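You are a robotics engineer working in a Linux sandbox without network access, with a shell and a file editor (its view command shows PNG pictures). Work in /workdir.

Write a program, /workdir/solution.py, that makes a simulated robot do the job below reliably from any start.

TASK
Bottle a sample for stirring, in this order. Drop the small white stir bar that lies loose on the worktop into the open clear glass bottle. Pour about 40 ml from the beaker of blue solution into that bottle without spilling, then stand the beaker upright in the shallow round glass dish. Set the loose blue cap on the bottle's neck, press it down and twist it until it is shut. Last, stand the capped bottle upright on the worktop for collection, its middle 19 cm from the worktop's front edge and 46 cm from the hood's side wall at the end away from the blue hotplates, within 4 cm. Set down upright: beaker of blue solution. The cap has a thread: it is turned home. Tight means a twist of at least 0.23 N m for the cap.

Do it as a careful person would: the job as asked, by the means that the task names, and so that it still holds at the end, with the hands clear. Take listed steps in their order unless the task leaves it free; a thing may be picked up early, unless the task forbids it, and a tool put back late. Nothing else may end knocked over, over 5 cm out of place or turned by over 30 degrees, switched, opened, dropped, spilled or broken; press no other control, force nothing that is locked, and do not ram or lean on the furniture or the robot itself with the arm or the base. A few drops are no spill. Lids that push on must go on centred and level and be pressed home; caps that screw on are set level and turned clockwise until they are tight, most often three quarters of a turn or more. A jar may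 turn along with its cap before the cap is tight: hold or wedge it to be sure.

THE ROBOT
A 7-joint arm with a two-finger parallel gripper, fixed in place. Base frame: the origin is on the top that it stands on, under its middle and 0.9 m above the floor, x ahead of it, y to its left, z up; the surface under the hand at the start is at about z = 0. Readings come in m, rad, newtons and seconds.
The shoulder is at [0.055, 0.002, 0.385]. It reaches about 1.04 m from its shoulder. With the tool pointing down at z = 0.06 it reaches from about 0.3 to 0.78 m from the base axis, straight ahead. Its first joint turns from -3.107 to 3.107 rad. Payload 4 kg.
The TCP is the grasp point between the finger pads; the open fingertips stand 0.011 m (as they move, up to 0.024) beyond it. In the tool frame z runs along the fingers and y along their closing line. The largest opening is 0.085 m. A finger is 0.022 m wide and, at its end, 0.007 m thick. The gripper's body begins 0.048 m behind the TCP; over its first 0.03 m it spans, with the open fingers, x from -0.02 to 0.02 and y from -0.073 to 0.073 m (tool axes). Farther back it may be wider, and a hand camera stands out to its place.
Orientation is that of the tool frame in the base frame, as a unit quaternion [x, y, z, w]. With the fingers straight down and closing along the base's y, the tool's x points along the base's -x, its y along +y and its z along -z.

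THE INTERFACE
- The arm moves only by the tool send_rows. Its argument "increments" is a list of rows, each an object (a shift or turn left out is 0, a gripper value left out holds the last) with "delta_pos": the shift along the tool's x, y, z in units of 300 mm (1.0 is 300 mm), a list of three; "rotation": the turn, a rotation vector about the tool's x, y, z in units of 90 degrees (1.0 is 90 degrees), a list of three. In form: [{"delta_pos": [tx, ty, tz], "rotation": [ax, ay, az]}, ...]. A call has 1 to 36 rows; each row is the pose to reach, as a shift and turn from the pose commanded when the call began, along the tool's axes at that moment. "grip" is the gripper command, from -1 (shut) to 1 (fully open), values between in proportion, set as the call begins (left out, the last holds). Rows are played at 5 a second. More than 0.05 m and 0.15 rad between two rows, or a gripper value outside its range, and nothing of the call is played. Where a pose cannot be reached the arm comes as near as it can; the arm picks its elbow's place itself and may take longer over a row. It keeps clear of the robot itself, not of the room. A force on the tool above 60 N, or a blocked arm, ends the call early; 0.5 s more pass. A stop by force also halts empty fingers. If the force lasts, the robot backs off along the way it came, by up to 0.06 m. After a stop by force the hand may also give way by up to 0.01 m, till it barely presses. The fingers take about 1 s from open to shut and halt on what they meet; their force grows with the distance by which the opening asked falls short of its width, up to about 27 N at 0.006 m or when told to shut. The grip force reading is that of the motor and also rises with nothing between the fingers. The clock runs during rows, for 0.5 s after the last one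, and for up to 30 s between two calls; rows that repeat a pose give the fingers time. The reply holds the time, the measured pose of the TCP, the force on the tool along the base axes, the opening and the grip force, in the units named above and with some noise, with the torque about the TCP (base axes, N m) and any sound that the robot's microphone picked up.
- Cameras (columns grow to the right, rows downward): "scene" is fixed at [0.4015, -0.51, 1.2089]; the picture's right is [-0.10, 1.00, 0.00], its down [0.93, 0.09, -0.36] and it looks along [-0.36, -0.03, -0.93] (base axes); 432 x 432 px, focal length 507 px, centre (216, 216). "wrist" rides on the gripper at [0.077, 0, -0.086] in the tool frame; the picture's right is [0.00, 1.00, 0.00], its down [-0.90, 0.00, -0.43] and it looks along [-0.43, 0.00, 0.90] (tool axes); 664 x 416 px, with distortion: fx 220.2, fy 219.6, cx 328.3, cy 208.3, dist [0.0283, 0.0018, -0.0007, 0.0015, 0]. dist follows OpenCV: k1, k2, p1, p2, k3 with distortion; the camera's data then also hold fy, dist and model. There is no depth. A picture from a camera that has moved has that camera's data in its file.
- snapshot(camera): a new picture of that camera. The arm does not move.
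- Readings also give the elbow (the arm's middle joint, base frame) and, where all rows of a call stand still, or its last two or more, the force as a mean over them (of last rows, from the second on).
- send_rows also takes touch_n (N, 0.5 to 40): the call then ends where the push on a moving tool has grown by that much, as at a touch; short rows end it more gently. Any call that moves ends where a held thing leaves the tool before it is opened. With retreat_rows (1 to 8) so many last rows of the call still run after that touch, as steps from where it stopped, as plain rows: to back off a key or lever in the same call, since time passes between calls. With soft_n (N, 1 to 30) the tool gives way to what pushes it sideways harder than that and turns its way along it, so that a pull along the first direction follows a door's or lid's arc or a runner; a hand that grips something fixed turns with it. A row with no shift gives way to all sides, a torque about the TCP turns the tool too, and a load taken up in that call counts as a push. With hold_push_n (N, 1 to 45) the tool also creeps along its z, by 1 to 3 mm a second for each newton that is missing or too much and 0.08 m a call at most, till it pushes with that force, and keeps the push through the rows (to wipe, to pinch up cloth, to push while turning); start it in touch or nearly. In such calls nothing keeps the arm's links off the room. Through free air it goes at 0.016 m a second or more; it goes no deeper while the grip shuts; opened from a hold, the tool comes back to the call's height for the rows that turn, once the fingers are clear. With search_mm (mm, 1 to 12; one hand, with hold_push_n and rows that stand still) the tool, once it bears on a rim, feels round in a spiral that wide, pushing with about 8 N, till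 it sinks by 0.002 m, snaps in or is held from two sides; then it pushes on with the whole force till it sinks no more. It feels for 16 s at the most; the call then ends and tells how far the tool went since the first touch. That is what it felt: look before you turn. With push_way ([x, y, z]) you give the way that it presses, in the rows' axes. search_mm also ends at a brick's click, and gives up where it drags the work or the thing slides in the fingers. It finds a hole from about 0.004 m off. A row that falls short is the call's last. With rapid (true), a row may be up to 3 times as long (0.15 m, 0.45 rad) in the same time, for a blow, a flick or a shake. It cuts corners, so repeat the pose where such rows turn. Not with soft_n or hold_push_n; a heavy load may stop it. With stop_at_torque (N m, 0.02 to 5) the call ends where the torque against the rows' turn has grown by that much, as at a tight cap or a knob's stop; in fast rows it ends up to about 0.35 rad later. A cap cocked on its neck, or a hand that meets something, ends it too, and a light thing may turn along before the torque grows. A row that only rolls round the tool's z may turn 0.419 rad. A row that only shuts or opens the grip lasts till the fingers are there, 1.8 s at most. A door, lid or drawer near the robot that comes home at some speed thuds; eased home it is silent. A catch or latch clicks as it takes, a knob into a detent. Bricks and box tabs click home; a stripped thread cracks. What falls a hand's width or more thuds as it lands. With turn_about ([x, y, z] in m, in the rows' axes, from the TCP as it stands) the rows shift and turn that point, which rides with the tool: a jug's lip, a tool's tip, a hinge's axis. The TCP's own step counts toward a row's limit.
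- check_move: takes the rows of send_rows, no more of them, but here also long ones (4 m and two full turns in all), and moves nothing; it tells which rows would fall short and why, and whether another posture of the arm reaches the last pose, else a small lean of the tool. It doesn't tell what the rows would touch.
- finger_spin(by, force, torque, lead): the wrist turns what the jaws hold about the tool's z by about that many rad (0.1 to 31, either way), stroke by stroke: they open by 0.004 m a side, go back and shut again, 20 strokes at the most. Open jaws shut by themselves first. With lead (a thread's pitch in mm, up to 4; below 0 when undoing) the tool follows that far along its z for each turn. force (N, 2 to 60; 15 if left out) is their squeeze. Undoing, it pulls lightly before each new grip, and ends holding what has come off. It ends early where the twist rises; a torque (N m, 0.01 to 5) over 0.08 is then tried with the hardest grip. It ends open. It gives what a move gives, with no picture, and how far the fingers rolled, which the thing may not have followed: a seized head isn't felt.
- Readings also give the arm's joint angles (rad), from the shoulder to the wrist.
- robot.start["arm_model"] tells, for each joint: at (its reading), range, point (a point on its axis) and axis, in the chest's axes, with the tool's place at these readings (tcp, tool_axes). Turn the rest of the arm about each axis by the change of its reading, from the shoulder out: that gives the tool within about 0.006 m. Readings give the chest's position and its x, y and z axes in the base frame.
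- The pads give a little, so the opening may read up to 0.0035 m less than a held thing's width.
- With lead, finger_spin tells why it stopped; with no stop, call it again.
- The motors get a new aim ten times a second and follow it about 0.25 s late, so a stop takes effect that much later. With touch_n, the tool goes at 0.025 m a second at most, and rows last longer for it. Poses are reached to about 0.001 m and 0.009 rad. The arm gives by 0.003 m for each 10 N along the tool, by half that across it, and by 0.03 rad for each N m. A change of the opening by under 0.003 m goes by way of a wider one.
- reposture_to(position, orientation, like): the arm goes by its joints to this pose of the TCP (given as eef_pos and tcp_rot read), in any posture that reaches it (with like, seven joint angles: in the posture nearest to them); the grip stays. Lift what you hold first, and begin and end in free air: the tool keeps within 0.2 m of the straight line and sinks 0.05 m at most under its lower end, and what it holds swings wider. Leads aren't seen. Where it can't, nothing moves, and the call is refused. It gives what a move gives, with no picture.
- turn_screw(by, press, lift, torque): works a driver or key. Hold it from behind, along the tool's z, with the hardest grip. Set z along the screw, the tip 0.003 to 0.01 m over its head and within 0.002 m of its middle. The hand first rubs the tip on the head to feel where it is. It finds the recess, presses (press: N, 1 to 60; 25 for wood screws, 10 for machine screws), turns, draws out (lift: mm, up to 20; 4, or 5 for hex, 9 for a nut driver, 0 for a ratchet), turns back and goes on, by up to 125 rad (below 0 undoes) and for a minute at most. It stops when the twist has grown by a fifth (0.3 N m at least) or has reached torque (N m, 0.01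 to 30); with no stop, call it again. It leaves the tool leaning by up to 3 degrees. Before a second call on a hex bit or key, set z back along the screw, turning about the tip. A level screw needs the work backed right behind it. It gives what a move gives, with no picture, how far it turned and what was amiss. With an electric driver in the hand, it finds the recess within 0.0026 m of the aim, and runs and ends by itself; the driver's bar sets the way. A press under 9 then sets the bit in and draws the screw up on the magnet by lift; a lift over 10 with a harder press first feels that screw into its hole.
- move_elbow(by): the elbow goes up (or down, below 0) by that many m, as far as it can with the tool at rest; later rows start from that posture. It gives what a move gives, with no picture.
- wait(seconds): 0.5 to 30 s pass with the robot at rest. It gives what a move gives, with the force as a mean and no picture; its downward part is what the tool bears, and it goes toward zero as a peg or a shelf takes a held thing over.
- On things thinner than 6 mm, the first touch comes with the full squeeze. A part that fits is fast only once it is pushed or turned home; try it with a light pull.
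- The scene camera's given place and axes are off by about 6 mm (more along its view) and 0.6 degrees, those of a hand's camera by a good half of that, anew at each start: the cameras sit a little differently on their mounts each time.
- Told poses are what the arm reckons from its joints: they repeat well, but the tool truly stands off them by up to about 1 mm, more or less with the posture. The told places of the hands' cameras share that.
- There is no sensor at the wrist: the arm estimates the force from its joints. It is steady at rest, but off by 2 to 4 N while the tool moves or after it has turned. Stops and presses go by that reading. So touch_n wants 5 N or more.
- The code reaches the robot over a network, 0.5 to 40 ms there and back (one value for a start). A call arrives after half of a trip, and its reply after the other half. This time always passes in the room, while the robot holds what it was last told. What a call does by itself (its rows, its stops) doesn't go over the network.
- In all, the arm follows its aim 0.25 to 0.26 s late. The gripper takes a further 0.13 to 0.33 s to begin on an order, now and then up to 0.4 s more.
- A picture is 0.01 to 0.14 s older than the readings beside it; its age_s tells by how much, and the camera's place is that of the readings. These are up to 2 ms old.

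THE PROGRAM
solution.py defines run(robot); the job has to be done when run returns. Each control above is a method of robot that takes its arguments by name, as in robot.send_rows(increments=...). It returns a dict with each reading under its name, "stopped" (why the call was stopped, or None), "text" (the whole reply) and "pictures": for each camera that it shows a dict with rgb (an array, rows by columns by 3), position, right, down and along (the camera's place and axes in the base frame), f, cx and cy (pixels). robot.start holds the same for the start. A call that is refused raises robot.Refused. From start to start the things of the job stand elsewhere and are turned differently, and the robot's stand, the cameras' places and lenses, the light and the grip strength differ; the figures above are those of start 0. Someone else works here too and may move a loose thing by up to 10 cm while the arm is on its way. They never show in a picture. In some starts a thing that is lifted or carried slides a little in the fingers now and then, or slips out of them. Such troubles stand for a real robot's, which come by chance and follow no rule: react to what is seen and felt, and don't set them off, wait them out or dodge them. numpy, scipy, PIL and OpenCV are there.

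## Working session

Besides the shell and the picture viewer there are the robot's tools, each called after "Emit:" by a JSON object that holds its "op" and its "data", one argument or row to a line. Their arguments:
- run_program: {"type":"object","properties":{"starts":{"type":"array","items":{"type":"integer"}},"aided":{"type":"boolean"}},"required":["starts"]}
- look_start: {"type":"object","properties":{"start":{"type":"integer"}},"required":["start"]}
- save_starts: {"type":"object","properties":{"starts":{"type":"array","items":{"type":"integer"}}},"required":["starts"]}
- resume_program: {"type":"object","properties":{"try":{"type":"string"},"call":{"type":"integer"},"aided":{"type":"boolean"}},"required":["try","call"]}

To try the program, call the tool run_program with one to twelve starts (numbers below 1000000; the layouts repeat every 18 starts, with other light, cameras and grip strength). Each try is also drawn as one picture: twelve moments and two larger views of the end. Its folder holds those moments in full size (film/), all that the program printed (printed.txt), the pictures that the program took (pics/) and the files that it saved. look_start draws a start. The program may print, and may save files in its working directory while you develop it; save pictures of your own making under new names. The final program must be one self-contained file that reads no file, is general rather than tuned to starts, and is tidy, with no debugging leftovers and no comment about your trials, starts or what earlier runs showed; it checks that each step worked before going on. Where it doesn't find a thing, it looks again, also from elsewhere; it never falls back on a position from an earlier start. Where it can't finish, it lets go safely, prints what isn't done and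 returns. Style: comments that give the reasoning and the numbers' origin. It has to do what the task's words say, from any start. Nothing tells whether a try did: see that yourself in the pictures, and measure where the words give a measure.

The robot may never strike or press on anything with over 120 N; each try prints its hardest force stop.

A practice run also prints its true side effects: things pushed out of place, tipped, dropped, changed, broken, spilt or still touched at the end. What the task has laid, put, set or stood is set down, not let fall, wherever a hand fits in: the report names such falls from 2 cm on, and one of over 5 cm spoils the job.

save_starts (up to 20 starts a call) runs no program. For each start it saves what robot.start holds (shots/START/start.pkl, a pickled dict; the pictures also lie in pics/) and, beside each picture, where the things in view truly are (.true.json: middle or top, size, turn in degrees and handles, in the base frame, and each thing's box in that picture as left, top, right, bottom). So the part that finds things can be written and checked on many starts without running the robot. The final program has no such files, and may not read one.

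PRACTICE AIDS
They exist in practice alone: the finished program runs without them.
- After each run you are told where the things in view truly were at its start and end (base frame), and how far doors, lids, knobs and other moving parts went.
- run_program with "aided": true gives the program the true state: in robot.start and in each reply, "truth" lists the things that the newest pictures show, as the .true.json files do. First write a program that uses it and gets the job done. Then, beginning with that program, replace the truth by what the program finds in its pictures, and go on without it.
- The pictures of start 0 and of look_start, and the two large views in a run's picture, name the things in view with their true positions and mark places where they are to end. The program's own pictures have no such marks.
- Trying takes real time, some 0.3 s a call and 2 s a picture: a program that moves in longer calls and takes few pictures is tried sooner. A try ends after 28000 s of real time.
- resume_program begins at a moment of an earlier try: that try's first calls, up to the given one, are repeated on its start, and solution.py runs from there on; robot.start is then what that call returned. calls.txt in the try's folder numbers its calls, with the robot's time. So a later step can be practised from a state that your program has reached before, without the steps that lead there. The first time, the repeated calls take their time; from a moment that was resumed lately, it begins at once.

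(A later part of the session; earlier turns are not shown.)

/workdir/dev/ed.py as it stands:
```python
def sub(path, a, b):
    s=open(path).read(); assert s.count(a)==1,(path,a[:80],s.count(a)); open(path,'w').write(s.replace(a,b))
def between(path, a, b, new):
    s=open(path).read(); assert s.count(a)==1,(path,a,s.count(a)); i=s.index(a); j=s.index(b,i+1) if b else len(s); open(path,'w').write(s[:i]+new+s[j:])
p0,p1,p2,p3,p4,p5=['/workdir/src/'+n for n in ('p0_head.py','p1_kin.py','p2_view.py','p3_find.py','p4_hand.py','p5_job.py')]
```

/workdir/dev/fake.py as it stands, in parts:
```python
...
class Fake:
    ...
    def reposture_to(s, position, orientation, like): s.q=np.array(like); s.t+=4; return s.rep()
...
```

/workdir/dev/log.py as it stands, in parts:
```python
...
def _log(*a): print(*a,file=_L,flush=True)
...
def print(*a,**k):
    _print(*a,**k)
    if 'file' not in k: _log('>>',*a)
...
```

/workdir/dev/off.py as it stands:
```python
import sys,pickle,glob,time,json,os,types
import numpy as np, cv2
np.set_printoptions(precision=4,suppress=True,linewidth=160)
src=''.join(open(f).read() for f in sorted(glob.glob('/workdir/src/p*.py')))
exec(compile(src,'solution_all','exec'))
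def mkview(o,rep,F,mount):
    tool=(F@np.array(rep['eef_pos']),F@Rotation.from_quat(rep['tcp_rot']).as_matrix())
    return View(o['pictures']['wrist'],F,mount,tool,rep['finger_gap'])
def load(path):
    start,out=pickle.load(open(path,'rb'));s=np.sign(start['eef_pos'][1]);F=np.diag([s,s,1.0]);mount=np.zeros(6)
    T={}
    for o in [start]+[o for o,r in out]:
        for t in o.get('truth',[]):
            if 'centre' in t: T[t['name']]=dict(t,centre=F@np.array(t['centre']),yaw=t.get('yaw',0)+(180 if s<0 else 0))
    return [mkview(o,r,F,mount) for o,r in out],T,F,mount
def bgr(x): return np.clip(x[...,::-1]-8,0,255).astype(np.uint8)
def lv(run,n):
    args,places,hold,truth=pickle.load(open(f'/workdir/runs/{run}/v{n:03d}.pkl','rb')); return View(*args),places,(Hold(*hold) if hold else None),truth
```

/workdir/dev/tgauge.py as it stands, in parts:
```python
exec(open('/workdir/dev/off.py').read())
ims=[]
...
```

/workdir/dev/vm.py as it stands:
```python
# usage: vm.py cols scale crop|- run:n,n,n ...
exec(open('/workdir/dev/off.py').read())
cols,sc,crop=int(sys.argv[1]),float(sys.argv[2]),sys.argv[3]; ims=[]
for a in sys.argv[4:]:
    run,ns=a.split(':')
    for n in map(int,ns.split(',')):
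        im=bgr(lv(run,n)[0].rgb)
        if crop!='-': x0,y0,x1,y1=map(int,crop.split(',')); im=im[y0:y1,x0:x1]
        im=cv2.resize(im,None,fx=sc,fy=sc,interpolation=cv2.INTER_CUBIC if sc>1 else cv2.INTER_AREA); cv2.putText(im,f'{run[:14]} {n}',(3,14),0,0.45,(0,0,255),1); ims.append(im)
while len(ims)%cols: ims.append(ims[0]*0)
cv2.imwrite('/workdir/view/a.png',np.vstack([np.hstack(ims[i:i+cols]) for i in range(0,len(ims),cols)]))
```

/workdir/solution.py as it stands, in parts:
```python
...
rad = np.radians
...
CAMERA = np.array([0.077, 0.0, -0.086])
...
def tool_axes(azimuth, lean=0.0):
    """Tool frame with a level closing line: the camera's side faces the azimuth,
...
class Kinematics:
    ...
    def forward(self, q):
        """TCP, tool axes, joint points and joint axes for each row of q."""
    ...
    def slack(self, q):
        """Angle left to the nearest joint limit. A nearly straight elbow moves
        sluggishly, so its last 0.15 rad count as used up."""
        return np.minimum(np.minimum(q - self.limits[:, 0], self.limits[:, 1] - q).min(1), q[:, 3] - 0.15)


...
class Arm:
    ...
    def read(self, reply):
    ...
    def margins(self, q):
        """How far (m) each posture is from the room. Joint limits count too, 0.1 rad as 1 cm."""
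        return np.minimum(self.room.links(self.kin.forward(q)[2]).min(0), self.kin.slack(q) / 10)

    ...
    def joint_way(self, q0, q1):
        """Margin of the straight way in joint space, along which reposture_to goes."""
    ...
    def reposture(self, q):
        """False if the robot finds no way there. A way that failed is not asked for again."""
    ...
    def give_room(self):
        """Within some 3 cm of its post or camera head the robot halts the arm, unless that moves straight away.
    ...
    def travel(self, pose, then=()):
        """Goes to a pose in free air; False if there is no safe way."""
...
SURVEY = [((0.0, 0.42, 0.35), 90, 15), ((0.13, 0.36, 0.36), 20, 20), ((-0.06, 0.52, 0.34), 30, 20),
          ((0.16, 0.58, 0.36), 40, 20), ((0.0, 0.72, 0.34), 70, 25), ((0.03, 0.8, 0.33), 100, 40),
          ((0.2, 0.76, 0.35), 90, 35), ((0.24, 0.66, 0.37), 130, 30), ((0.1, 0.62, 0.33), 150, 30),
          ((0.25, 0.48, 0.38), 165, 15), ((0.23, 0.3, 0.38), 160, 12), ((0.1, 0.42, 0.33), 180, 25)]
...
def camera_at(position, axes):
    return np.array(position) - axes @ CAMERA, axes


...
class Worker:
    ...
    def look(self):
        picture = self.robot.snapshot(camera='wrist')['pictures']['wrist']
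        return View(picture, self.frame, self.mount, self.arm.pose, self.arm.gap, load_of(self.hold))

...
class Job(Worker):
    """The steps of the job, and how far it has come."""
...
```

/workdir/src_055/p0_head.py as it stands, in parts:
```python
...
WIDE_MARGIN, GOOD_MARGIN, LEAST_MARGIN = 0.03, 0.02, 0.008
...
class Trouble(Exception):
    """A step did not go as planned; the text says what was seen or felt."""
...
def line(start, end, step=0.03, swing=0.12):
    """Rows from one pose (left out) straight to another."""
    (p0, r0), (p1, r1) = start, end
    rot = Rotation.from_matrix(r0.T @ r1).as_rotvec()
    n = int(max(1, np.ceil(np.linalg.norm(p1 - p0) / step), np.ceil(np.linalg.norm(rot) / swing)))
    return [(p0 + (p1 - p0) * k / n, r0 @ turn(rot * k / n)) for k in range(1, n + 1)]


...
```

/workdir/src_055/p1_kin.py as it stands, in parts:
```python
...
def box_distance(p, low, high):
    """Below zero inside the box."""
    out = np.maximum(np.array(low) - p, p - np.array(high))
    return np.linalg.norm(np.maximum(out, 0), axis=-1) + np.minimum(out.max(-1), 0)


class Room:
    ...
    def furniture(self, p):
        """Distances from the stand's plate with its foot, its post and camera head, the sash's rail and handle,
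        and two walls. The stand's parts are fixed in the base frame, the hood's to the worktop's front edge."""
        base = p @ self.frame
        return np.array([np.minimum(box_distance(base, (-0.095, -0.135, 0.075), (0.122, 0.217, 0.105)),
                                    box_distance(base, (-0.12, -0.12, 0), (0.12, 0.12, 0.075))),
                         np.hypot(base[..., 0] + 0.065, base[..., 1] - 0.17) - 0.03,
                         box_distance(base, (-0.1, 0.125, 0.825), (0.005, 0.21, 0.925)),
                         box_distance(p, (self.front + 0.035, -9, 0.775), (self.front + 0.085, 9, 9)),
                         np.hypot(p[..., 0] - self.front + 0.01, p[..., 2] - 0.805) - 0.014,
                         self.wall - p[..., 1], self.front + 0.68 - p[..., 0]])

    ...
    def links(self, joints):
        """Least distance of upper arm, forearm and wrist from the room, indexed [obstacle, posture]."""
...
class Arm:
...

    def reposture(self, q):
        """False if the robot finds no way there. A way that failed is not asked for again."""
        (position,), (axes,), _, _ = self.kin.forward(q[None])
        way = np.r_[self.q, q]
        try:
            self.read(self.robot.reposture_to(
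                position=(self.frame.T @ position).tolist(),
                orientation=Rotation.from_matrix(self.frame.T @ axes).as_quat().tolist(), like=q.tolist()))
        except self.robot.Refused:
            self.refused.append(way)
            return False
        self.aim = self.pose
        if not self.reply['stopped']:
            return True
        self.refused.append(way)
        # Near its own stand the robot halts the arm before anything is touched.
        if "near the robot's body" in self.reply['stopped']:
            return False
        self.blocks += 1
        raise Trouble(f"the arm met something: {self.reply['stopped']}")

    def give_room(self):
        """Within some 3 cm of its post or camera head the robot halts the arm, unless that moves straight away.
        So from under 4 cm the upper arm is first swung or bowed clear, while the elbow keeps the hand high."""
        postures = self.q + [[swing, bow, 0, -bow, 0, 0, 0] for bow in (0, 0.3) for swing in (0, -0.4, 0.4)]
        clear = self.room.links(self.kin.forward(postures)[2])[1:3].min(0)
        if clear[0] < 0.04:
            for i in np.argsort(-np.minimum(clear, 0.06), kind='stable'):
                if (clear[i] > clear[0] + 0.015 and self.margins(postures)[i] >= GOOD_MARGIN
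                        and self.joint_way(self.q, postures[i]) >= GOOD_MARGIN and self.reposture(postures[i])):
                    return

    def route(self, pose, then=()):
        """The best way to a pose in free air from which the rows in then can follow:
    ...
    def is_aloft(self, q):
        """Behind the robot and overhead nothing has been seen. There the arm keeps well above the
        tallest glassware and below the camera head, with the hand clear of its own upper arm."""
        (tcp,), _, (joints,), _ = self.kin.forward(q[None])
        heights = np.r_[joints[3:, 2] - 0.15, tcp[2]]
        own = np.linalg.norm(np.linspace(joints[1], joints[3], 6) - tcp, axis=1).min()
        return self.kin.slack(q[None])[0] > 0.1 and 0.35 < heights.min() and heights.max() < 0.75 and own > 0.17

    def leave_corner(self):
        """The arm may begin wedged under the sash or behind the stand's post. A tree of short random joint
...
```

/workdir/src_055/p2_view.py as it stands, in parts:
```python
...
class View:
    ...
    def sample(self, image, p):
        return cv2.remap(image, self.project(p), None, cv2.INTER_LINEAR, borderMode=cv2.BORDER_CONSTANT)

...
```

View /workdir/view/a.png

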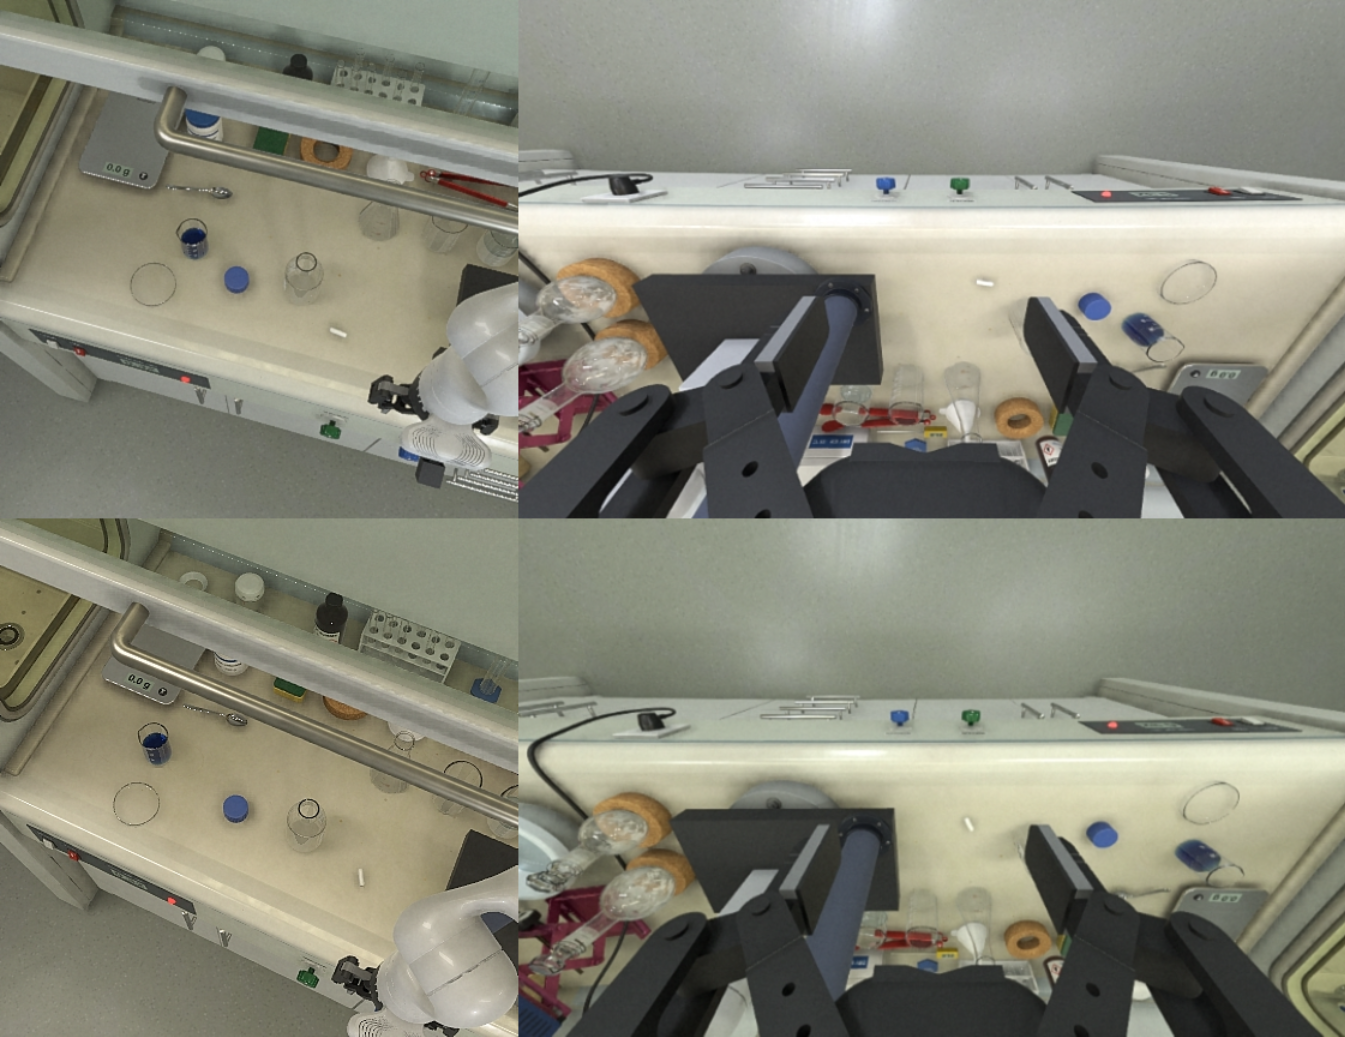

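```bash
cd /workdir && cat > dev/exp_back.py <<'E'

def run(robot):
    import json
    job=Job(robot); arm=job.arm; seen={}
    arm.give_room()
    arm.travel(camera_at(SURVEY[0][0],tool_axes(rad(90),rad(15))))
    for k,(p,az,lean) in enumerate([((0.2,0.4,0.45),-90,60),((0.28,0.4,0.5),-90,100),((0.1,0.5,0.45),-90,100),((-0.15,0.45,0.45),-60,100),((-0.3,0.3,0.45),-50,100),((-0.35,0.1,0.45),-30,100),((-0.3,-0.15,0.5),-10,100)]):
        pose=camera_at(p,tool_axes(rad(az),rad(lean)))
        ok=arm.travel(pose); print(k,ok)
        if ok:
            job.look()
            for n,t in _S['truth'].items():
                c=t.get('centre',t.get('top'))
                if c is not None and n not in seen:
                    c=job.frame@c
                    if c[1]<0.15: seen[n]=1; _log('T',n,c.round(3).tolist(),t.get('size'),t.get('yaw'))
E
cat src/p*.py dev/log.py dev/exp_back.py > solution.py; python3 - <<'E'
import pickle
o=pickle.load(open('/tmp/starts.pkl','rb')); print([(n,round(q[0],2)) for n,s,m,q in o if s<0][:30])
E
```

```text
[(0, np.float64(-1.99)), (5, np.float64(-0.31)), (11, np.float64(-0.14)), (12, np.float64(-1.99)), (15, np.float64(-0.17)), (18, np.float64(-0.35)), (23, np.float64(-0.55)), (29, np.float64(-0.17)), (30, np.float64(-2.16)), (33, np.float64(-2.06)), (36, np.float64(-2.31)), (41, np.float64(-0.27)), (47, np.float64(-2.02)), (48, np.float64(-1.75)), (51, np.float64(-1.72)), (54, np.float64(-1.79)), (59, np.float64(-0.77)), (65, np.float64(-2.17)), (66, np.float64(-0.68)), (69, np.float64(-2.34)), (72, np.float64(-2.03)), (77, np.float64(-1.87)), (83, np.float64(-2.06)), (84, np.float64(-0.14)), (87, np.float64(-2.04)), (90, np.float64(-2.36)), (95, np.float64(-2.34)), (101, np.float64(-0.61)), (102, np.float64(-2.14)), (105, np.float64(-1.79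))]
```

Emit:
{"op": "run_program", "data": {
  "starts": [0],
  "aided": true
}}

```text
start 0: the program ran to its end; ended at 5 s after 2 calls; force stops 0; side effects: none; picture: runs/059_start0/film.png
truly, at the start (base frame, m): long stir bar middle [-0.096, -0.405, 0.005], turned -52.0 degrees; sample bottle middle [0.001, -0.498, 0.068], turned 71.0 degrees; beaker of blue solution middle [-0.103, -0.641, 0.038], turned -70.0 degrees; glass dish middle [0.051, -0.802, 0.007], turned -54.0 degrees; hood worktop front top [-0.015, -0.41, 0.0], turned 90.0 degrees; conical flask middle [-0.21, -0.38, 0.073], turned 90.0 degrees; lab beaker middle [-0.21, -0.26, 0.048], turned 130.0 degrees
truly, at the end (base frame, m): long stir bar middle [-0.096, -0.405, 0.005], turned -52.0 degrees; sample bottle middle [0.001, -0.498, 0.068], turned 71.0 degrees; beaker of blue solution middle [-0.103, -0.641, 0.038], turned -70.0 degrees; glass dish middle [0.051, -0.802, 0.007], turned -54.0 degrees; hood worktop front top [-0.015, -0.41, 0.0], turned 90.0 degrees; conical flask middle [-0.21, -0.38, 0.073], turned 90.0 degrees; lab beaker middle [-0.21, -0.26, 0.048], turned 130.0 degrees; cap middle [-0.01, -0.62, 0.013], turned 90.0 degrees; beaker of water middle [-0.21, -0.15, 0.048], turned 90.0 degrees; small funnel middle [-0.33, -0.38, 0.048], turned 90.0 degrees; cork ring middle [-0.335, -0.52, 0.015], turned 90.0 degrees; water valve middle [0.193, -0.37, -0.148], turned to 0.0 degrees (shut 0.0, open 180.0)
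truly, parts that move: water valve turns from 0 (shut) to 180 (open) degrees: 0 at the start, 0 to 0 on the way, 0 at the end
0 False
1 False
2 False
3 False
4 False
5 False
6 False
```

```bash
cd /workdir && cat > dev/exp_back.py <<'E'

def run(robot):
    job=Job(robot); arm=job.arm; seen={}
    rng=np.random.default_rng(0)
    def goto(q):
        n=int(np.abs(q-arm.q).max()/0.5)+1
        for s in np.linspace(arm.q,q,n+1)[1:]:
            if not arm.reposture(s): print('refused'); return
    goto(np.r_[-0.6,0.3,0,1.4,arm.q[4:]])
    for eye,target in (((-0.35,-0.1,0.55),(0.3,-0.35,0.5)),((-0.35,-0.3,0.5),(0.3,-0.3,0.45))):
        Q=np.c_[rng.uniform(-0.5,0.8,200000),rng.uniform(0.2,0.9,200000),np.zeros(200000),rng.uniform(0.6,1.6,200000),rng.uniform(-2.5,2.5,200000),rng.uniform(0.5,1.95,200000),rng.uniform(-2.9,2.9,200000)]
        p,r,J,_=arm.kin.forward(Q); c=p+r@CAMERA; ax=r@np.array([-0.43,0,0.9]); d=np.array(target)-c; d/=np.linalg.norm(d,axis=1)[:,None]
        cost=np.linalg.norm(c-eye,axis=1)+(1-(ax*d).sum(1))*1.0+0.15*np.abs(r[:,2,1])+(arm.margins(Q)<0.03)+(p[:,0]>-0.2)+0.01*np.abs(Q-arm.q).sum(1)
        i=cost.argmin(); print(cost[i],Q[i],c[i],ax[i]); goto(Q[i]); job.look()
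        for n,t in _S['truth'].items():
            c=t.get('centre',t.get('top'))
            if c is not None and n not in seen:
                c=job.frame@c
                if c[1]<0.15: seen[n]=1; _log('T',n,c.round(3).tolist(),t.get('size'),t.get('yaw'))
E
cat src/p*.py dev/log.py dev/exp_back.py > solution.py
```

```text
(no output)
```

Emit:
{"op": "run_program", "data": {
  "starts": [5],
  "aided": true
}}

```text
start 5: the program crashed; ended at 2 s after 1 calls; force stops 0; side effects: sash is still touched; picture: runs/060_start5/film.png
truly, at the start (base frame, m): long stir bar middle [0.039, -0.286, 0.005], turned -37.0 degrees; sample bottle middle [0.009, -0.49, 0.068], turned 158.0 degrees; beaker of blue solution middle [-0.097, -0.801, 0.038], turned 88.0 degrees; glass dish middle [0.03, -0.797, 0.007], turned 43.0 degrees; hood worktop front top [-0.015, -0.41, 0.0], turned 90.0 degrees
truly, at the end (base frame, m): long stir bar middle [0.039, -0.286, 0.005], turned -37.0 degrees; sample bottle middle [0.009, -0.49, 0.068], turned 158.0 degrees; beaker of blue solution middle [-0.097, -0.801, 0.038], turned 88.0 degrees; glass dish middle [0.03, -0.797, 0.007], turned 43.0 degrees; hood worktop front top [-0.015, -0.41, 0.0], turned 90.0 degrees
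Traceback (most recent call last):
  File "solution.py", line 1890, in run
    goto(np.r_[-0.6,0.3,0,1.4,arm.q[4:]])
    ~~~~^^^^^^^^^^^^^^^^^^^^^^^^^^^^^^^^^
  File "solution.py", line 1889, in goto
    if not arm.reposture(s): print('refused'); return
           ~~~~~~~~~~~~~^^^
  File "solution.py", line 1867, in _rq
    r=_rp(self,q)
  File "solution.py", line 362, in reposture
    raise Trouble(f"the arm met something: {self.reply['stopped']}")
<run_path>.Trouble: the arm met something: the arm was blocked (upper arm on something outside); the commanded pose is now the measured one
```

```bash
cd /workdir && python3 - <<'E'
s=open('dev/exp_back.py').read()
a=s.index('    def goto'); b=s.index('    for eye')
s=s[:a]+'''    def goto(goal):
        ways=[[arm.q]]
        for _ in range(4000):
            aim=goal if rng.random()<0.4 else goal+rng.uniform(-1,1,7)
            way=ways[np.abs([w[-1] for w in ways]-aim).sum(1).argmin()]
            d=aim-way[-1]; q=way[-1]+d*min(1,0.4/np.abs(d).max())
            if arm.kin.forward(q[None])[0][0,2]>0.3 and arm.kin.slack(q[None])[0]>0.05 and arm.joint_way(way[-1],q)>=0.02:
                ways.append(way+[q])
                if np.abs(q-goal).max()<1e-6: break
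        else: print('no way'); return
        for s in ways[-1][1:]:
            if not arm.reposture(s): print('refused'); return
'''+s[b:]
open('dev/exp_back.py','w').write(s)
E
cat src/p*.py dev/log.py dev/exp_back.py > solution.py
```

```text
(no output)
```

Emit:
{"op": "run_program", "data": {
  "starts": [5],
  "aided": true
}}

```text
start 5: the program ran to its end; ended at 48 s after 7 calls; force stops 0; side effects: none; picture: runs/061_start5/film.png
truly, at the start (base frame, m): long stir bar middle [0.039, -0.286, 0.005], turned -37.0 degrees; sample bottle middle [0.009, -0.49, 0.068], turned 158.0 degrees; beaker of blue solution middle [-0.097, -0.801, 0.038], turned 88.0 degrees; glass dish middle [0.03, -0.797, 0.007], turned 43.0 degrees; hood worktop front top [-0.015, -0.41, 0.0], turned 90.0 degrees
truly, at the end (base frame, m): long stir bar middle [0.039, -0.286, 0.005], turned -37.0 degrees; sample bottle middle [0.009, -0.49, 0.068], turned 158.0 degrees; beaker of blue solution middle [-0.097, -0.801, 0.038], turned 88.0 degrees; glass dish middle [0.03, -0.797, 0.007], turned 43.0 degrees; hood worktop front top [-0.015, -0.41, 0.0], turned 90.0 degrees; glass stopper middle [0.025, 0.276, 0.137], turned -100.0 degrees
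0.4027524726218259 [-0.05350195  0.63092164  0.          1.59237254 -0.48653511  1.72477486
 -0.31462147] [-0.46144333 -0.06754703  0.33878583] [ 0.80864936 -0.5478887  -0.20200046]
0.31755406581827705 [ 0.51465046  0.8780082   0.          1.55990074 -0.60828067  1.73663326
 -0.24081682] [-0.347505   -0.29961283  0.25541332] [ 0.99440968 -0.0715301   0.03054234]
no way
```

```bash
cd /workdir && grep "^T" runs/061_start5/log.txt; python3 dev/vm.py 1 2 - 061_start5:1
```

```text
T glass stopper [-0.025, -0.276, 0.137] [0.04, 0.04, 0.051] -100.0
```

View /workdir/view/a.png

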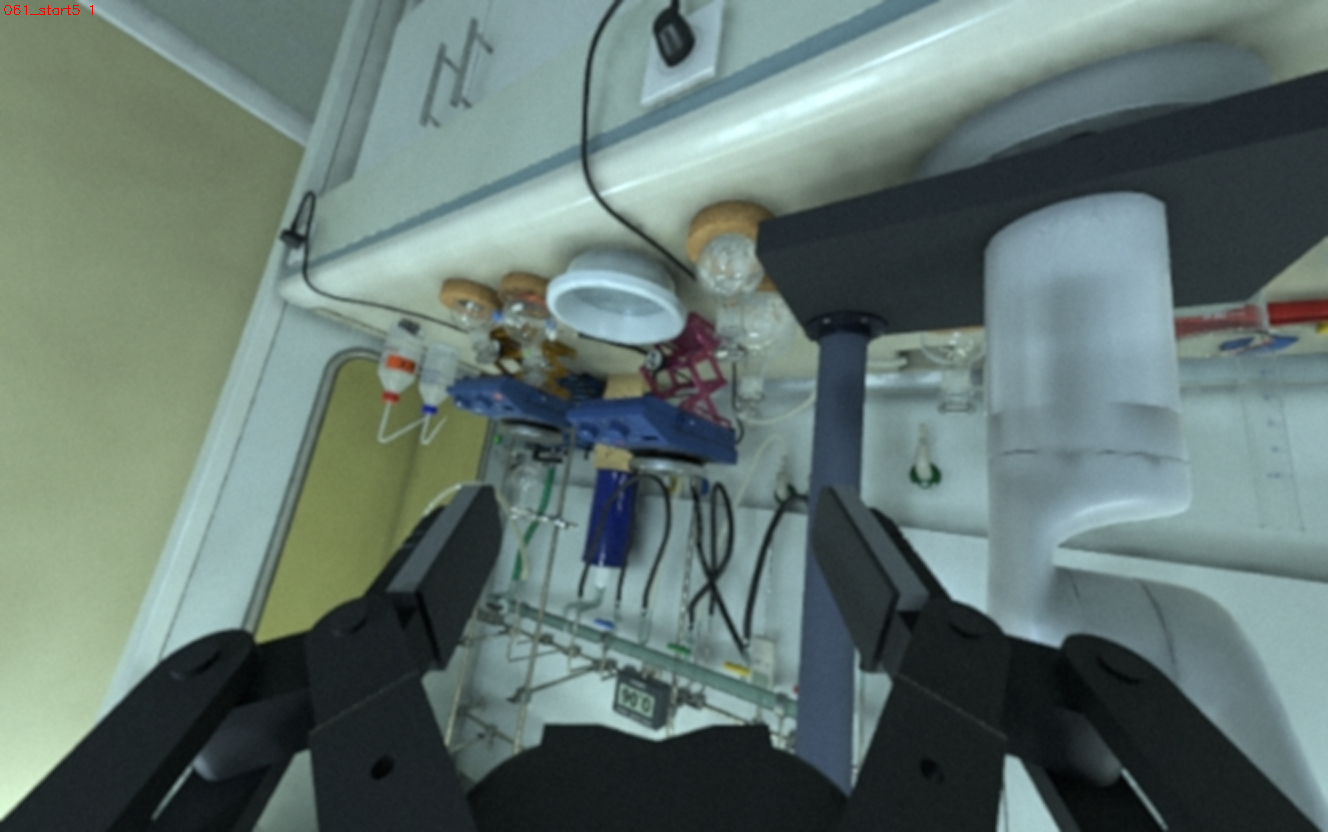

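```bash
cd /workdir && cat > /tmp/t.py <<'E'
exec(open('/workdir/dev/off.py').read())
v=lv('061_start5',1)[0]
out=[]
for x in (0.38,0.15):
    y,z=np.meshgrid(np.arange(0.3,-1.1,-0.002),np.arange(0.95,-0.05,-0.002)); p=np.stack([np.full_like(y,x),y,z],-1)
    im=bgr(v.sample(v.rgb,p)).copy()
    for k in range(15): cv2.putText(im,'%.1f'%(0.3-k*0.1),(k*50,495),0,0.35,(0,0,255),1); cv2.line(im,(k*50,470),(k*50,485),(0,0,255))
    for k in range(10): cv2.putText(im,'%.1f'%(0.9-k*0.1),(0,25+k*50),0,0.35,(0,0,255),1)
    out.append(im)
cv2.imwrite('view/a.png',np.hstack(out))
E
python3 /tmp/t.py
```

```text
(no output)
```

View /workdir/view/a.png

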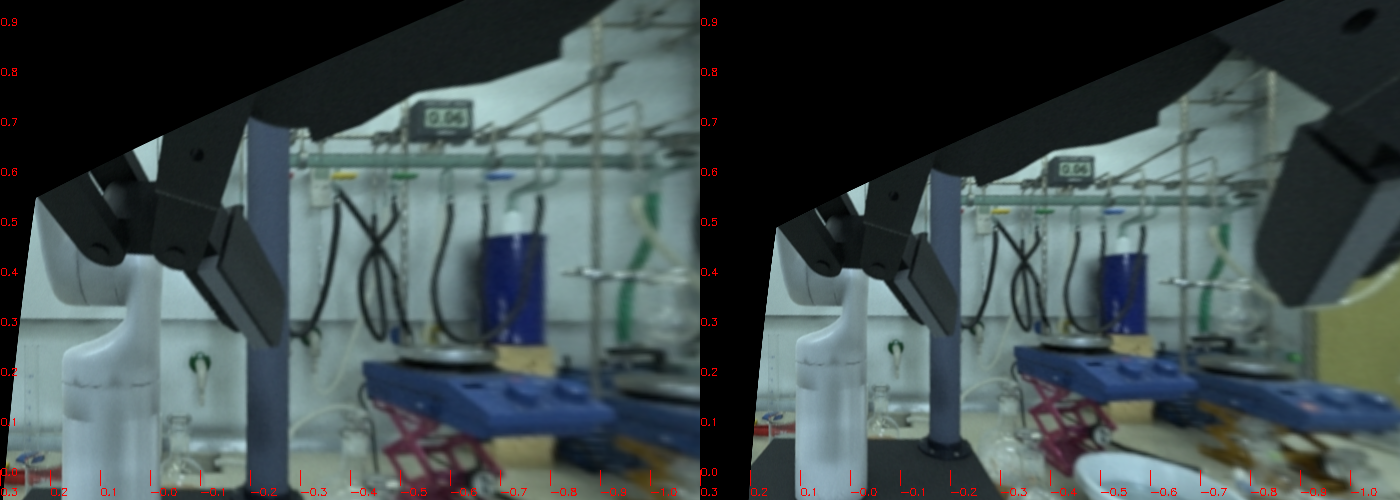

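```bash
cd /workdir && python3 - <<'E'
exec(open('dev/ed.py').read())
sub(p1,'''        """Distances from the stand's plate with its foot, its post and camera head, the sash's rail and handle,
        and two walls. The stand's parts are fixed in the base frame, the hood's to the worktop's front edge."""
''','''        """Distances from the stand's plate with its foot, its post and camera head, the sash's rail and handle,
        the tall rack with its taps behind the hotplates, and two walls. The stand's parts are fixed in
        the base frame, the hood's to the worktop's front edge and the side wall."""
''')
sub(p1,'''                         self.wall - p[..., 1], self.front + 0.68 - p[..., 0]])''','''                         box_distance(p, (self.front + 0.475, -9, 0), (9, self.wall - 1.17, 9)),
                         self.wall - p[..., 1], self.front + 0.68 - p[..., 0]])''')
between(p1,'    def reposture(self, q):','    def give_room(self):','''    def send_posture(self, q):
        """Returns why the move was stopped, or None."""
        (position,), (axes,), _, _ = self.kin.forward(q[None])
        self.read(self.robot.reposture_to(
            position=(self.frame.T @ position).tolist(),
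            orientation=Rotation.from_matrix(self.frame.T @ axes).as_quat().tolist(), like=q.tolist()))
        self.aim = self.pose
        return self.reply['stopped']

    def reposture(self, q):
        """False if the robot finds no way there. A way that failed is not asked for again."""
        start = self.q
        try:
            if not (stopped := self.send_posture(q)):
                return True
        except self.robot.Refused:
            stopped = None
        self.refused.append(np.r_[start, q])
        # Near its own stand the robot halts the arm before anything is touched.
        if not stopped or "near the robot's body" in stopped:
            return False
        # Anything else is not to be leant on: the arm goes 0.3 rad back the way it came.
        self.blocks += 1
        back = start - self.q
        self.send_posture(self.q + back * 0.3 / max(0.3, np.abs(back).max()))
        raise Trouble(f'the arm met something: {stopped}')

''')
E
cat > dev/tcorner.py <<'E'
exec(open('/workdir/dev/off.py').read())
class R:
    class Refused(Exception): pass
poses=[camera_at(position, tool_axes(rad(azimuth), rad(lean))) for position, azimuth, lean in SURVEY]
def test(n,q=None,seed=0):
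    r=R(); r.start=pickle.load(open(f'/workdir/shots/{n}/start.pkl','rb')); j=Job(r); a=j.arm; legs=[]
    def rp(q):
        legs.append(q); a.q=q; p,rr,_,_=a.kin.forward(q[None]); a.pose=a.aim=(p[0],rr[0]); return True
    if q is not None: rp(np.array(q)); legs.clear()
    q0=a.q; a.reposture=rp; a.refused=[np.full(14,9.)]*seed; t=time.time()
    a.give_room()
    if any(a.route(p)[0]>=LEAST_MARGIN for p in poses): return print(n,q0[:4],'direct')
    try: a.leave_corner()
    except Trouble as e: return print(n,q0[:4],e,time.time()-t)
    Q=np.vstack([np.linspace(x,y,20) for x,y in zip([q0]+legs,legs)]); p,_,J,_=a.kin.forward(Q); e=J[:,3]; i=e[:,1].argmin()
    print(n,q0[:4],len(legs),'%.0fs'%(time.time()-t),'elbow farthest back',e[i].round(2),'rack %.3f'%j.room.links(J)[5].min(),'tcp min y %.2f z %.2f'%(p[:,1].min(),p[:,2].min()),flush=True)
if __name__=='__main__':
    for n in (420,58,28,111):
        for seed in range(3): test(n,seed=seed)
E
time python3 dev/tcorner.py
```

```text
420 [ 2.278  0.293 -0.077  1.632] 11 17s elbow farthest back [ 0.08 -0.38  0.56] rack 0.024 tcp min y -0.37 z 0.27
420 [ 2.278  0.293 -0.077  1.632] 7 22s elbow farthest back [ 0.07 -0.38  0.57] rack 0.024 tcp min y 0.01 z 0.27
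420 [ 2.278  0.293 -0.077  1.632] 6 54s elbow farthest back [ 0.11 -0.38  0.56] rack 0.033 tcp min y -0.01 z 0.27
58 [ 2.211  0.314 -0.291  1.604] 9 30s elbow farthest back [ 0.1  -0.39  0.55] rack 0.039 tcp min y -0.02 z 0.27
58 [ 2.211  0.314 -0.291  1.604] 8 22s elbow farthest back [ 0.13 -0.4   0.5 ] rack 0.031 tcp min y 0.01 z 0.27
58 [ 2.211  0.314 -0.291  1.604] 9 18s elbow farthest back [ 0.06 -0.39  0.55] rack 0.050 tcp min y -0.44 z 0.27
28 [ 0.642 -0.579 -0.026  1.785] 2 13s elbow farthest back [-0.08 -0.34  0.58] rack 0.154 tcp min y 0.13 z 0.27
28 [ 0.642 -0.579 -0.026  1.785] 3 12s elbow farthest back [-0.13 -0.27  0.64] rack 0.074 tcp min y 0.03 z 0.27
28 [ 0.642 -0.579 -0.026  1.785] 2 12s elbow farthest back [-0.03 -0.28  0.68] rack 0.079 tcp min y 0.13 z 0.27
111 [ 0.572 -0.588 -0.058  1.82 ] 2 10s elbow farthest back [-0.11 -0.33  0.58] rack 0.164 tcp min y 0.12 z 0.27
111 [ 0.572 -0.588 -0.058  1.82 ] 2 10s elbow farthest back [-0.08 -0.28  0.67] rack 0.111 tcp min y 0.12 z 0.27
111 [ 0.572 -0.588 -0.058  1.82 ] 2 9s elbow farthest back [-0.03 -0.26  0.7 ] rack 0.185 tcp min y 0.12 z 0.27
real	3m49.062s
user	3m45.159s
sys	0m4.008s
```

```bash
cd /workdir && python3 - <<'E'
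exec(open('dev/ed.py').read())
between(p1,'    def is_aloft(self, q):','    def leave_corner(self):','''    def is_aloft(self, q):
        """Behind the robot and overhead nothing has been seen. There the arm keeps well above the tallest
        glassware and below the camera head, with the hand short of the hotplates and clear of its own upper arm."""
        (tcp,), _, (joints,), _ = self.kin.forward(q[None])
        heights = np.r_[joints[3:, 2] - 0.15, tcp[2]]
        own = np.linalg.norm(np.linspace(joints[1], joints[3], 6) - tcp, axis=1).min()
        return (self.kin.slack(q[None])[0] > 0.1 and 0.35 < heights.min() and heights.max() < 0.75
                and tcp[1] > -0.25 and own > 0.17)

''')
E
grep -n ">>\|FOUND\|END gauge\|END plan\|left the tool" runs/057_start414/log.txt | cut -c1-210 | head -40
```

```text
32:FOUND {'beaker': [0.102, 0.6418], 'dish': [-0.0516, 0.8017], 'bottle': [-0.0016, 0.498], 'cap': [0.0087, 0.62], 'bar': [0.0943, 0.4048]} {'beaker': 340, 'bar': -52} mount [0.4, 1.8, -4.4, 1.8, -8.4, -2.2] go
33:>> Next: drop the stir bar into the bottle.
36:END plan cost 0.0000 0.3s
58:END plan cost 0.0000 0.1s
78:END plan cost 0.0000 0.2s
97:END plan cost 0.0000 0.1s
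117:>> Next: pour 40 ml into the bottle.
120:END plan cost 0.0022 2.7s
141:END gauge 77.7 0.1s
144:END plan None 0.9s
146:END plan None 1.0s
147:>> Trouble: there is no clear way to the bottle with the beaker.
151:END plan cost 0.0000 0.0s
198:FOUND {'beaker': [0.102, 0.6423], 'dish': [-0.0514, 0.8014], 'bottle': [-0.0017, 0.498], 'cap': [0.0088, 0.6199]} {'beaker': 292, 'bar': -52} mount [0.0, 1.4, -4.2, 0.5, -7.5, -1.8] goal [0.019 0.606 0.   ]
199:>> Next: pour 40 ml into the bottle.
202:END plan None 0.0s
206:END plan cost 0.0000 1.4s
228:END plan cost 0.0000 0.1s
251:END plan cost 0.0000 1.3s
271:  306.3 [0.1014, 0.6442, 0.1808] az120 l46 gap 0.0 ff 24.7 F [0.4, 1.7, 3.9] Tz 0.05 stopped in row 9: the held thing left the tool; the commanded pose is now the measured one q [-1.597, 1.107, 0.941, 1.597
272:>> Trouble: the arm was stopped: stopped in row 9: the held thing left the tool; the commanded pose is now the measured one.
307:FOUND {'beaker': [0.0959, 0.639], 'dish': [-0.0518, 0.801], 'bottle': [-0.0017, 0.4978], 'cap': [0.0086, 0.6199]} {'beaker': 124, 'bar': -52} mount [-0.0, 1.3, -4.0, 0.3, -7.8, -3.2] goal [0.019 0.606 0.   
308:>> Next: pour 40 ml into the bottle.
311:END plan cost 0.0000 0.2s
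329:END plan cost 0.0010 0.0s
352:END plan cost 0.0000 0.4s
373:END gauge 79.4 0.1s
376:END plan cost 0.0000 0.1s
385:END gauge 77.8 0.1s
396:END gauge 37.4 0.2s
397:>> Next: stand the beaker in the dish.
400:END plan cost 0.0003 0.2s
423:>> Next: set the cap on the bottle.
426:END plan cost 0.0000 0.2s
445:END plan cost 0.0000 0.0s
462:>> Next: tighten the cap.
465:END plan cost 0.0000 0.4s
493:  513.4 [-0.0005, 0.4964, 0.1689] az-170 l0 gap 0.0176 ff 0.1 F [0.0, 2.9, -0.2] Tz 0.38 stopped in row 5: the held thing left the tool; the commanded pose is now the measured one q [-1.981, 0.792, -0.482, 
498:END plan cost 0.0000 0.3s
524:  548.0 [-0.0007, 0.4959, 0.167] az-170 l0 gap 0.0148 ff 0.0 F [1.0, 2.2, 1.5] Tz 0.2 stopped in row 5: the held thing left the tool; the commanded pose is now the measured one q [-1.972, 0.789, -0.463, 1.6
```

```bash
cd /workdir && sed -n '33,150p;266,276p' runs/057_start414/log.txt | grep -v "^CALL\|END undist\|END sight\|END appr\|END bring" | cut -c1-175; python3 dev/vm.py 4 0.56 - 057_start414:15,16,17,18,19,20,21,22,23,24,25,26
```

```text
>> Next: drop the stir bar into the bottle.
END plan cost 0.0000 0.3s
REPOSTURE [-1.196, 0.849, 1.269, 1.875, -0.904, 1.147, -1.239]
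  69.4 [0.0989, 0.3985, 0.2151] az-52 l0 gap 0.0852 ff 0.0 F [0.8, 2.0, 0.7] Tz 0.21 q [-1.194, 0.857, 1.279, 1.871, -0.909, 1.161, -1.236]
  70.3 [0.0999, 0.3988, 0.2149] az-52 l-0 gap 0.0852 ff 0.1 F [1.1, 1.9, 0.9] Tz 0.2 q [-1.19, 0.852, 1.279, 1.881, -0.916, 1.147, -1.227]
  72.1 [0.0999, 0.3989, 0.215] az-52 l-0 gap 0.03 ff 0.0 F [1.0, 1.8, 1.0] Tz 0.11 q [-1.19, 0.852, 1.279, 1.881, -0.916, 1.147, -1.227]
LOOK 13
  74.7 [0.1002, 0.3979, 0.0862] az-52 l-0 gap 0.03 ff 0.1 F [0.1, 2.6, 1.2] Tz 0.15 q [-1.312, 1.056, 1.037, 1.955, -1.204, 0.932, -1.044]
LOOK 14
  77.0 [0.0999, 0.3976, 0.2152] az-52 l-0 gap 0.03 ff 0.1 F [0.9, 1.9, 0.2] Tz 0.15 q [-1.197, 0.841, 1.264, 1.881, -0.902, 1.138, -1.236]
  78.1 [0.0926, 0.4071, 0.2347] az-52 l-0 gap 0.03 ff 0.0 F [0.4, 1.8, 0.7] Tz 0.29 q [-1.168, 0.822, 1.29, 1.838, -0.866, 1.183, -1.293]
LOOK 15
  80.0 [0.0926, 0.4768, 0.2343] az-52 l-0 gap 0.03 ff 0.2 F [0.6, 1.7, 1.2] Tz 0.24 q [-1.223, 0.92, 1.243, 1.602, -0.902, 1.292, -1.428]
LOOK 16
  82.1 [0.1629, 0.407, 0.2349] az-52 l-0 gap 0.03 ff 0.0 F [0.2, 1.8, 1.2] Tz 0.3 q [-1.363, 0.852, 1.246, 1.737, -0.867, 1.216, -1.199]
LOOK 17
END seek  0.9s
END plan cost 0.0000 0.1s
  83.9 [0.0995, 0.3976, 0.2153] az-51 l-0 gap 0.03 ff 0.2 F [0.8, 2.7, 0.7] Tz 0.08 q [-1.196, 0.843, 1.267, 1.883, -0.908, 1.14, -1.223]
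  84.6 [0.0999, 0.3976, 0.2153] az-51 l-0 gap 0.03 ff 0.1 F [0.7, 2.5, 0.5] Tz 0.1 q [-1.197, 0.843, 1.267, 1.881, -0.906, 1.14, -1.222]
LOOK 18
  87.3 [0.1009, 0.398, 0.0862] az-51 l-0 gap 0.03 ff 0.1 F [0.4, 2.3, 1.9] Tz 0.17 q [-1.312, 1.058, 1.04, 1.953, -1.208, 0.937, -1.031]
LOOK 19
  89.5 [0.1008, 0.3975, 0.215] az-51 l-0 gap 0.03 ff 0.1 F [1.1, 0.4, -0.1] Tz 0.15 q [-1.204, 0.834, 1.253, 1.881, -0.897, 1.129, -1.23]
  90.7 [0.0927, 0.4073, 0.2344] az-51 l-0 gap 0.03 ff 0.0 F [1.2, 2.3, 0.3] Tz 0.18 q [-1.166, 0.826, 1.295, 1.838, -0.871, 1.187, -1.281]
LOOK 20
  92.5 [0.0926, 0.4774, 0.2346] az-51 l-0 gap 0.03 ff 0.0 F [0.2, 2.5, 0.8] Tz 0.13 q [-1.227, 0.913, 1.232, 1.6, -0.895, 1.285, -1.424]
LOOK 21
  94.5 [0.163, 0.4078, 0.2354] az-51 l-0 gap 0.03 ff 0.1 F [1.0, 1.4, 1.5] Tz 0.07 q [-1.363, 0.855, 1.251, 1.735, -0.873, 1.222, -1.187]
LOOK 22
END seek  0.7s
END plan cost 0.0000 0.2s
  96.3 [0.0998, 0.398, 0.2149] az-52 l-0 gap 0.03 ff 0.1 F [0.9, 1.1, 1.1] Tz 0.11 q [-1.199, 0.84, 1.26, 1.881, -0.902, 1.134, -1.237]
  97.1 [0.1001, 0.398, 0.2149] az-52 l-0 gap 0.03 ff 0.1 F [0.6, 1.0, 1.3] Tz 0.22 q [-1.199, 0.84, 1.26, 1.88, -0.902, 1.136, -1.237]
LOOK 23
  99.6 [0.1006, 0.3983, 0.0862] az-52 l-0 gap 0.03 ff 0.1 F [0.6, 1.0, 0.6] Tz 0.16 q [-1.316, 1.054, 1.033, 1.951, -1.203, 0.93, -1.045]
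LOOK 24
TARGET [0.0999, 0.3981, 0.0265]
  102.9 [0.1007, 0.3983, 0.0265] az-52 l-0 gap 0.03 ff 0.1 F [0.4, 0.3, 0.7] Tz 0.07 q [-1.358, 1.169, 0.939, 1.943, -1.356, 0.866, -0.955]
END feel_down 2.1739541397926276e-06 0.0s
  104.2 [0.1007, 0.3983, 0.0266] az-52 l-0 gap 0.01 ff 30.7 F [0.1, 0.4, 0.6] Tz -0.04 q [-1.358, 1.169, 0.939, 1.943, -1.356, 0.866, -0.956]
  107.0 [0.0998, 0.3979, 0.2149] az-52 l-0 gap 0.0092 ff 31.5 F [0.4, 1.2, 1.6] Tz -0.07 q [-1.199, 0.84, 1.26, 1.881, -0.902, 1.136, -1.237]
END plan cost 0.0000 0.1s
  110.2 [-0.0993, 0.4975, 0.2145] az0 l40 gap 0.0092 ff 31.0 F [0.8, -0.1, 0.9] Tz -0.22 q [-0.524, 1.227, 1.318, 1.475, -0.487, 1.194, -1.438]
LOOK 25
  112.8 [-0.015, 0.4979, 0.1848] az-0 l60 gap 0.0092 ff 30.6 F [1.1, 1.9, 1.9] Tz -0.6 q [-0.531, 1.501, 1.367, 1.51, -0.405, 1.079, -1.524]
TARGET [-0.0156, 0.4977, 0.1646]
  114.3 [-0.015, 0.4978, 0.1642] az-0 l60 gap 0.0092 ff 30.3 F [-0.4, 0.3, 0.2] Tz -0.17 q [-0.534, 1.532, 1.346, 1.501, -0.422, 1.068, -1.546]
END feel_down -0.0004444554841372128 0.0s
  115.5 [-0.0151, 0.4978, 0.1643] az-0 l60 gap 0.022 ff 0.1 F [-0.3, 0.2, 0.2] Tz -0.22 heard: thud q [-0.534, 1.532, 1.346, 1.501, -0.422, 1.068, -1.546]
  116.8 [-0.0154, 0.498, 0.215] az-0 l60 gap 0.022 ff 0.0 F [-0.6, -0.4, -0.6] Tz -0.1 q [-0.525, 1.449, 1.393, 1.517, -0.37, 1.096, -1.497]
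  118.5 [-0.0154, 0.4981, 0.2149] az-0 l60 gap 0.0852 ff 0.0 F [-0.8, -0.7, -0.2] Tz -0.08 q [-0.525, 1.45, 1.393, 1.517, -0.37, 1.096, -1.497]
  120.1 [-0.0866, 0.4977, 0.2103] az-0 l40 gap 0.0852 ff 0.1 F [-0.9, -1.4, -0.8] Tz 0.03 q [-0.538, 1.22, 1.306, 1.504, -0.483, 1.152, -1.426]
LOOK 26
  121.6 [-0.097, 0.4551, 0.2097] az-0 l40 gap 0.0852 ff 0.0 F [-0.3, -0.1, -0.1] Tz 0.0 q [-0.431, 1.204, 1.333, 1.641, -0.497, 1.115, -1.415]
LOOK 27
>> Next: pour 40 ml into the bottle.
END plan cost 0.0022 2.7s
REPOSTURE [-1.087, 1.417, 1.443, 0.92, -0.614, 1.328, -1.333]
  127.6 [0.1018, 0.6418, 0.2146] az-5 l45 gap 0.0852 ff 0.1 F [-0.7, -0.5, -1.2] Tz 0.06 q [-1.089, 1.412, 1.426, 0.916, -0.597, 1.326, -1.34]
  128.5 [0.1015, 0.6418, 0.2151] az-5 l45 gap 0.0852 ff 0.0 F [-0.2, -0.2, -1.1] Tz 0.02 q [-1.087, 1.412, 1.428, 0.92, -0.597, 1.323, -1.34]
  129.2 [0.1015, 0.6418, 0.215] az-5 l45 gap 0.0852 ff 0.0 F [-0.2, -0.1, -1.0] Tz -0.03 q [-1.087, 1.412, 1.428, 0.92, -0.597, 1.323, -1.34]
LOOK 28
  131.6 [0.1018, 0.6424, 0.1051] az-5 l45 gap 0.0852 ff 0.0 F [-0.1, -0.8, 0.4] Tz 0.09 q [-1.096, 1.571, 1.375, 0.911, -0.66, 1.223, -1.438]
LOOK 29
TARGET [0.1014, 0.6417, 0.045]
  135.1 [0.1021, 0.642, 0.0449] az-5 l45 gap 0.0852 ff 0.1 F [-0.2, 0.4, -1.2] Tz -0.1 q [-1.114, 1.669, 1.367, 0.857, -0.703, 1.196, -1.503]
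END feel_down -9.999999999999593e-05 0.0s
  137.1 [0.102, 0.6419, 0.045] az-5 l45 gap 0.0552 ff 30.7 F [-0.4, 0.4, -0.9] Tz -0.15 q [-1.114, 1.667, 1.367, 0.857, -0.703, 1.196, -1.503]
  139.6 [0.1011, 0.6419, 0.2152] az-5 l45 gap 0.0552 ff 29.9 F [-0.2, -0.5, -2.6] Tz 0.01 q [-1.087, 1.412, 1.428, 0.918, -0.599, 1.326, -1.34]
LOOK 30
END gauge 77.7 0.1s
END plan None 0.9s
END plan None 1.0s
>> Trouble: there is no clear way to the bottle with the beaker.
  145.2 [0.1011, 0.6418, 0.215] az-5 l45 gap 0.0552 ff 30.0 F [-0.1, -0.9, -3.1] Tz 0.11 q [-1.087, 1.412, 1.428, 0.918, -0.599, 1.326, -1.34]
TARGET [0.1021, 0.6425, 0.045]
  302.1 [0.1018, 0.643, 0.0451] az120 l45 gap 0.0852 ff 0.2 F [0.1, 2.0, 0.8] Tz -0.05 q [-1.648, 1.36, 0.841, 1.522, -2.011, 1.309, 2.295]
END feel_down 0.00010000000000000286 0.0s
  304.1 [0.1017, 0.6427, 0.045] az120 l45 gap 0.0556 ff 30.2 F [0.4, 2.2, 0.3] Tz 0.21 q [-1.648, 1.358, 0.841, 1.524, -2.011, 1.309, 2.297]
  306.3 [0.1014, 0.6442, 0.1808] az120 l46 gap 0.0 ff 24.7 F [0.4, 1.7, 3.9] Tz 0.05 stopped in row 9: the held thing left the tool; the commanded pose is now the measured one
>> Trouble: the arm was stopped: stopped in row 9: the held thing left the tool; the commanded pose is now the measured one.
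  307.4 [0.1015, 0.6425, 0.2117] az120 l46 gap 0.0 ff 24.8 F [0.7, 2.0, 0.9] Tz 0.17 q [-1.587, 1.049, 0.967, 1.59, -1.768, 1.353, 2.1]
  309.4 [0.1015, 0.6424, 0.2114] az120 l46 gap 0.0852 ff 0.0 F [0.6, 1.6, 0.9] Tz 0.15 q [-1.588, 1.049, 0.965, 1.59, -1.768, 1.353, 2.1]
END empty_hand  0.0s
```

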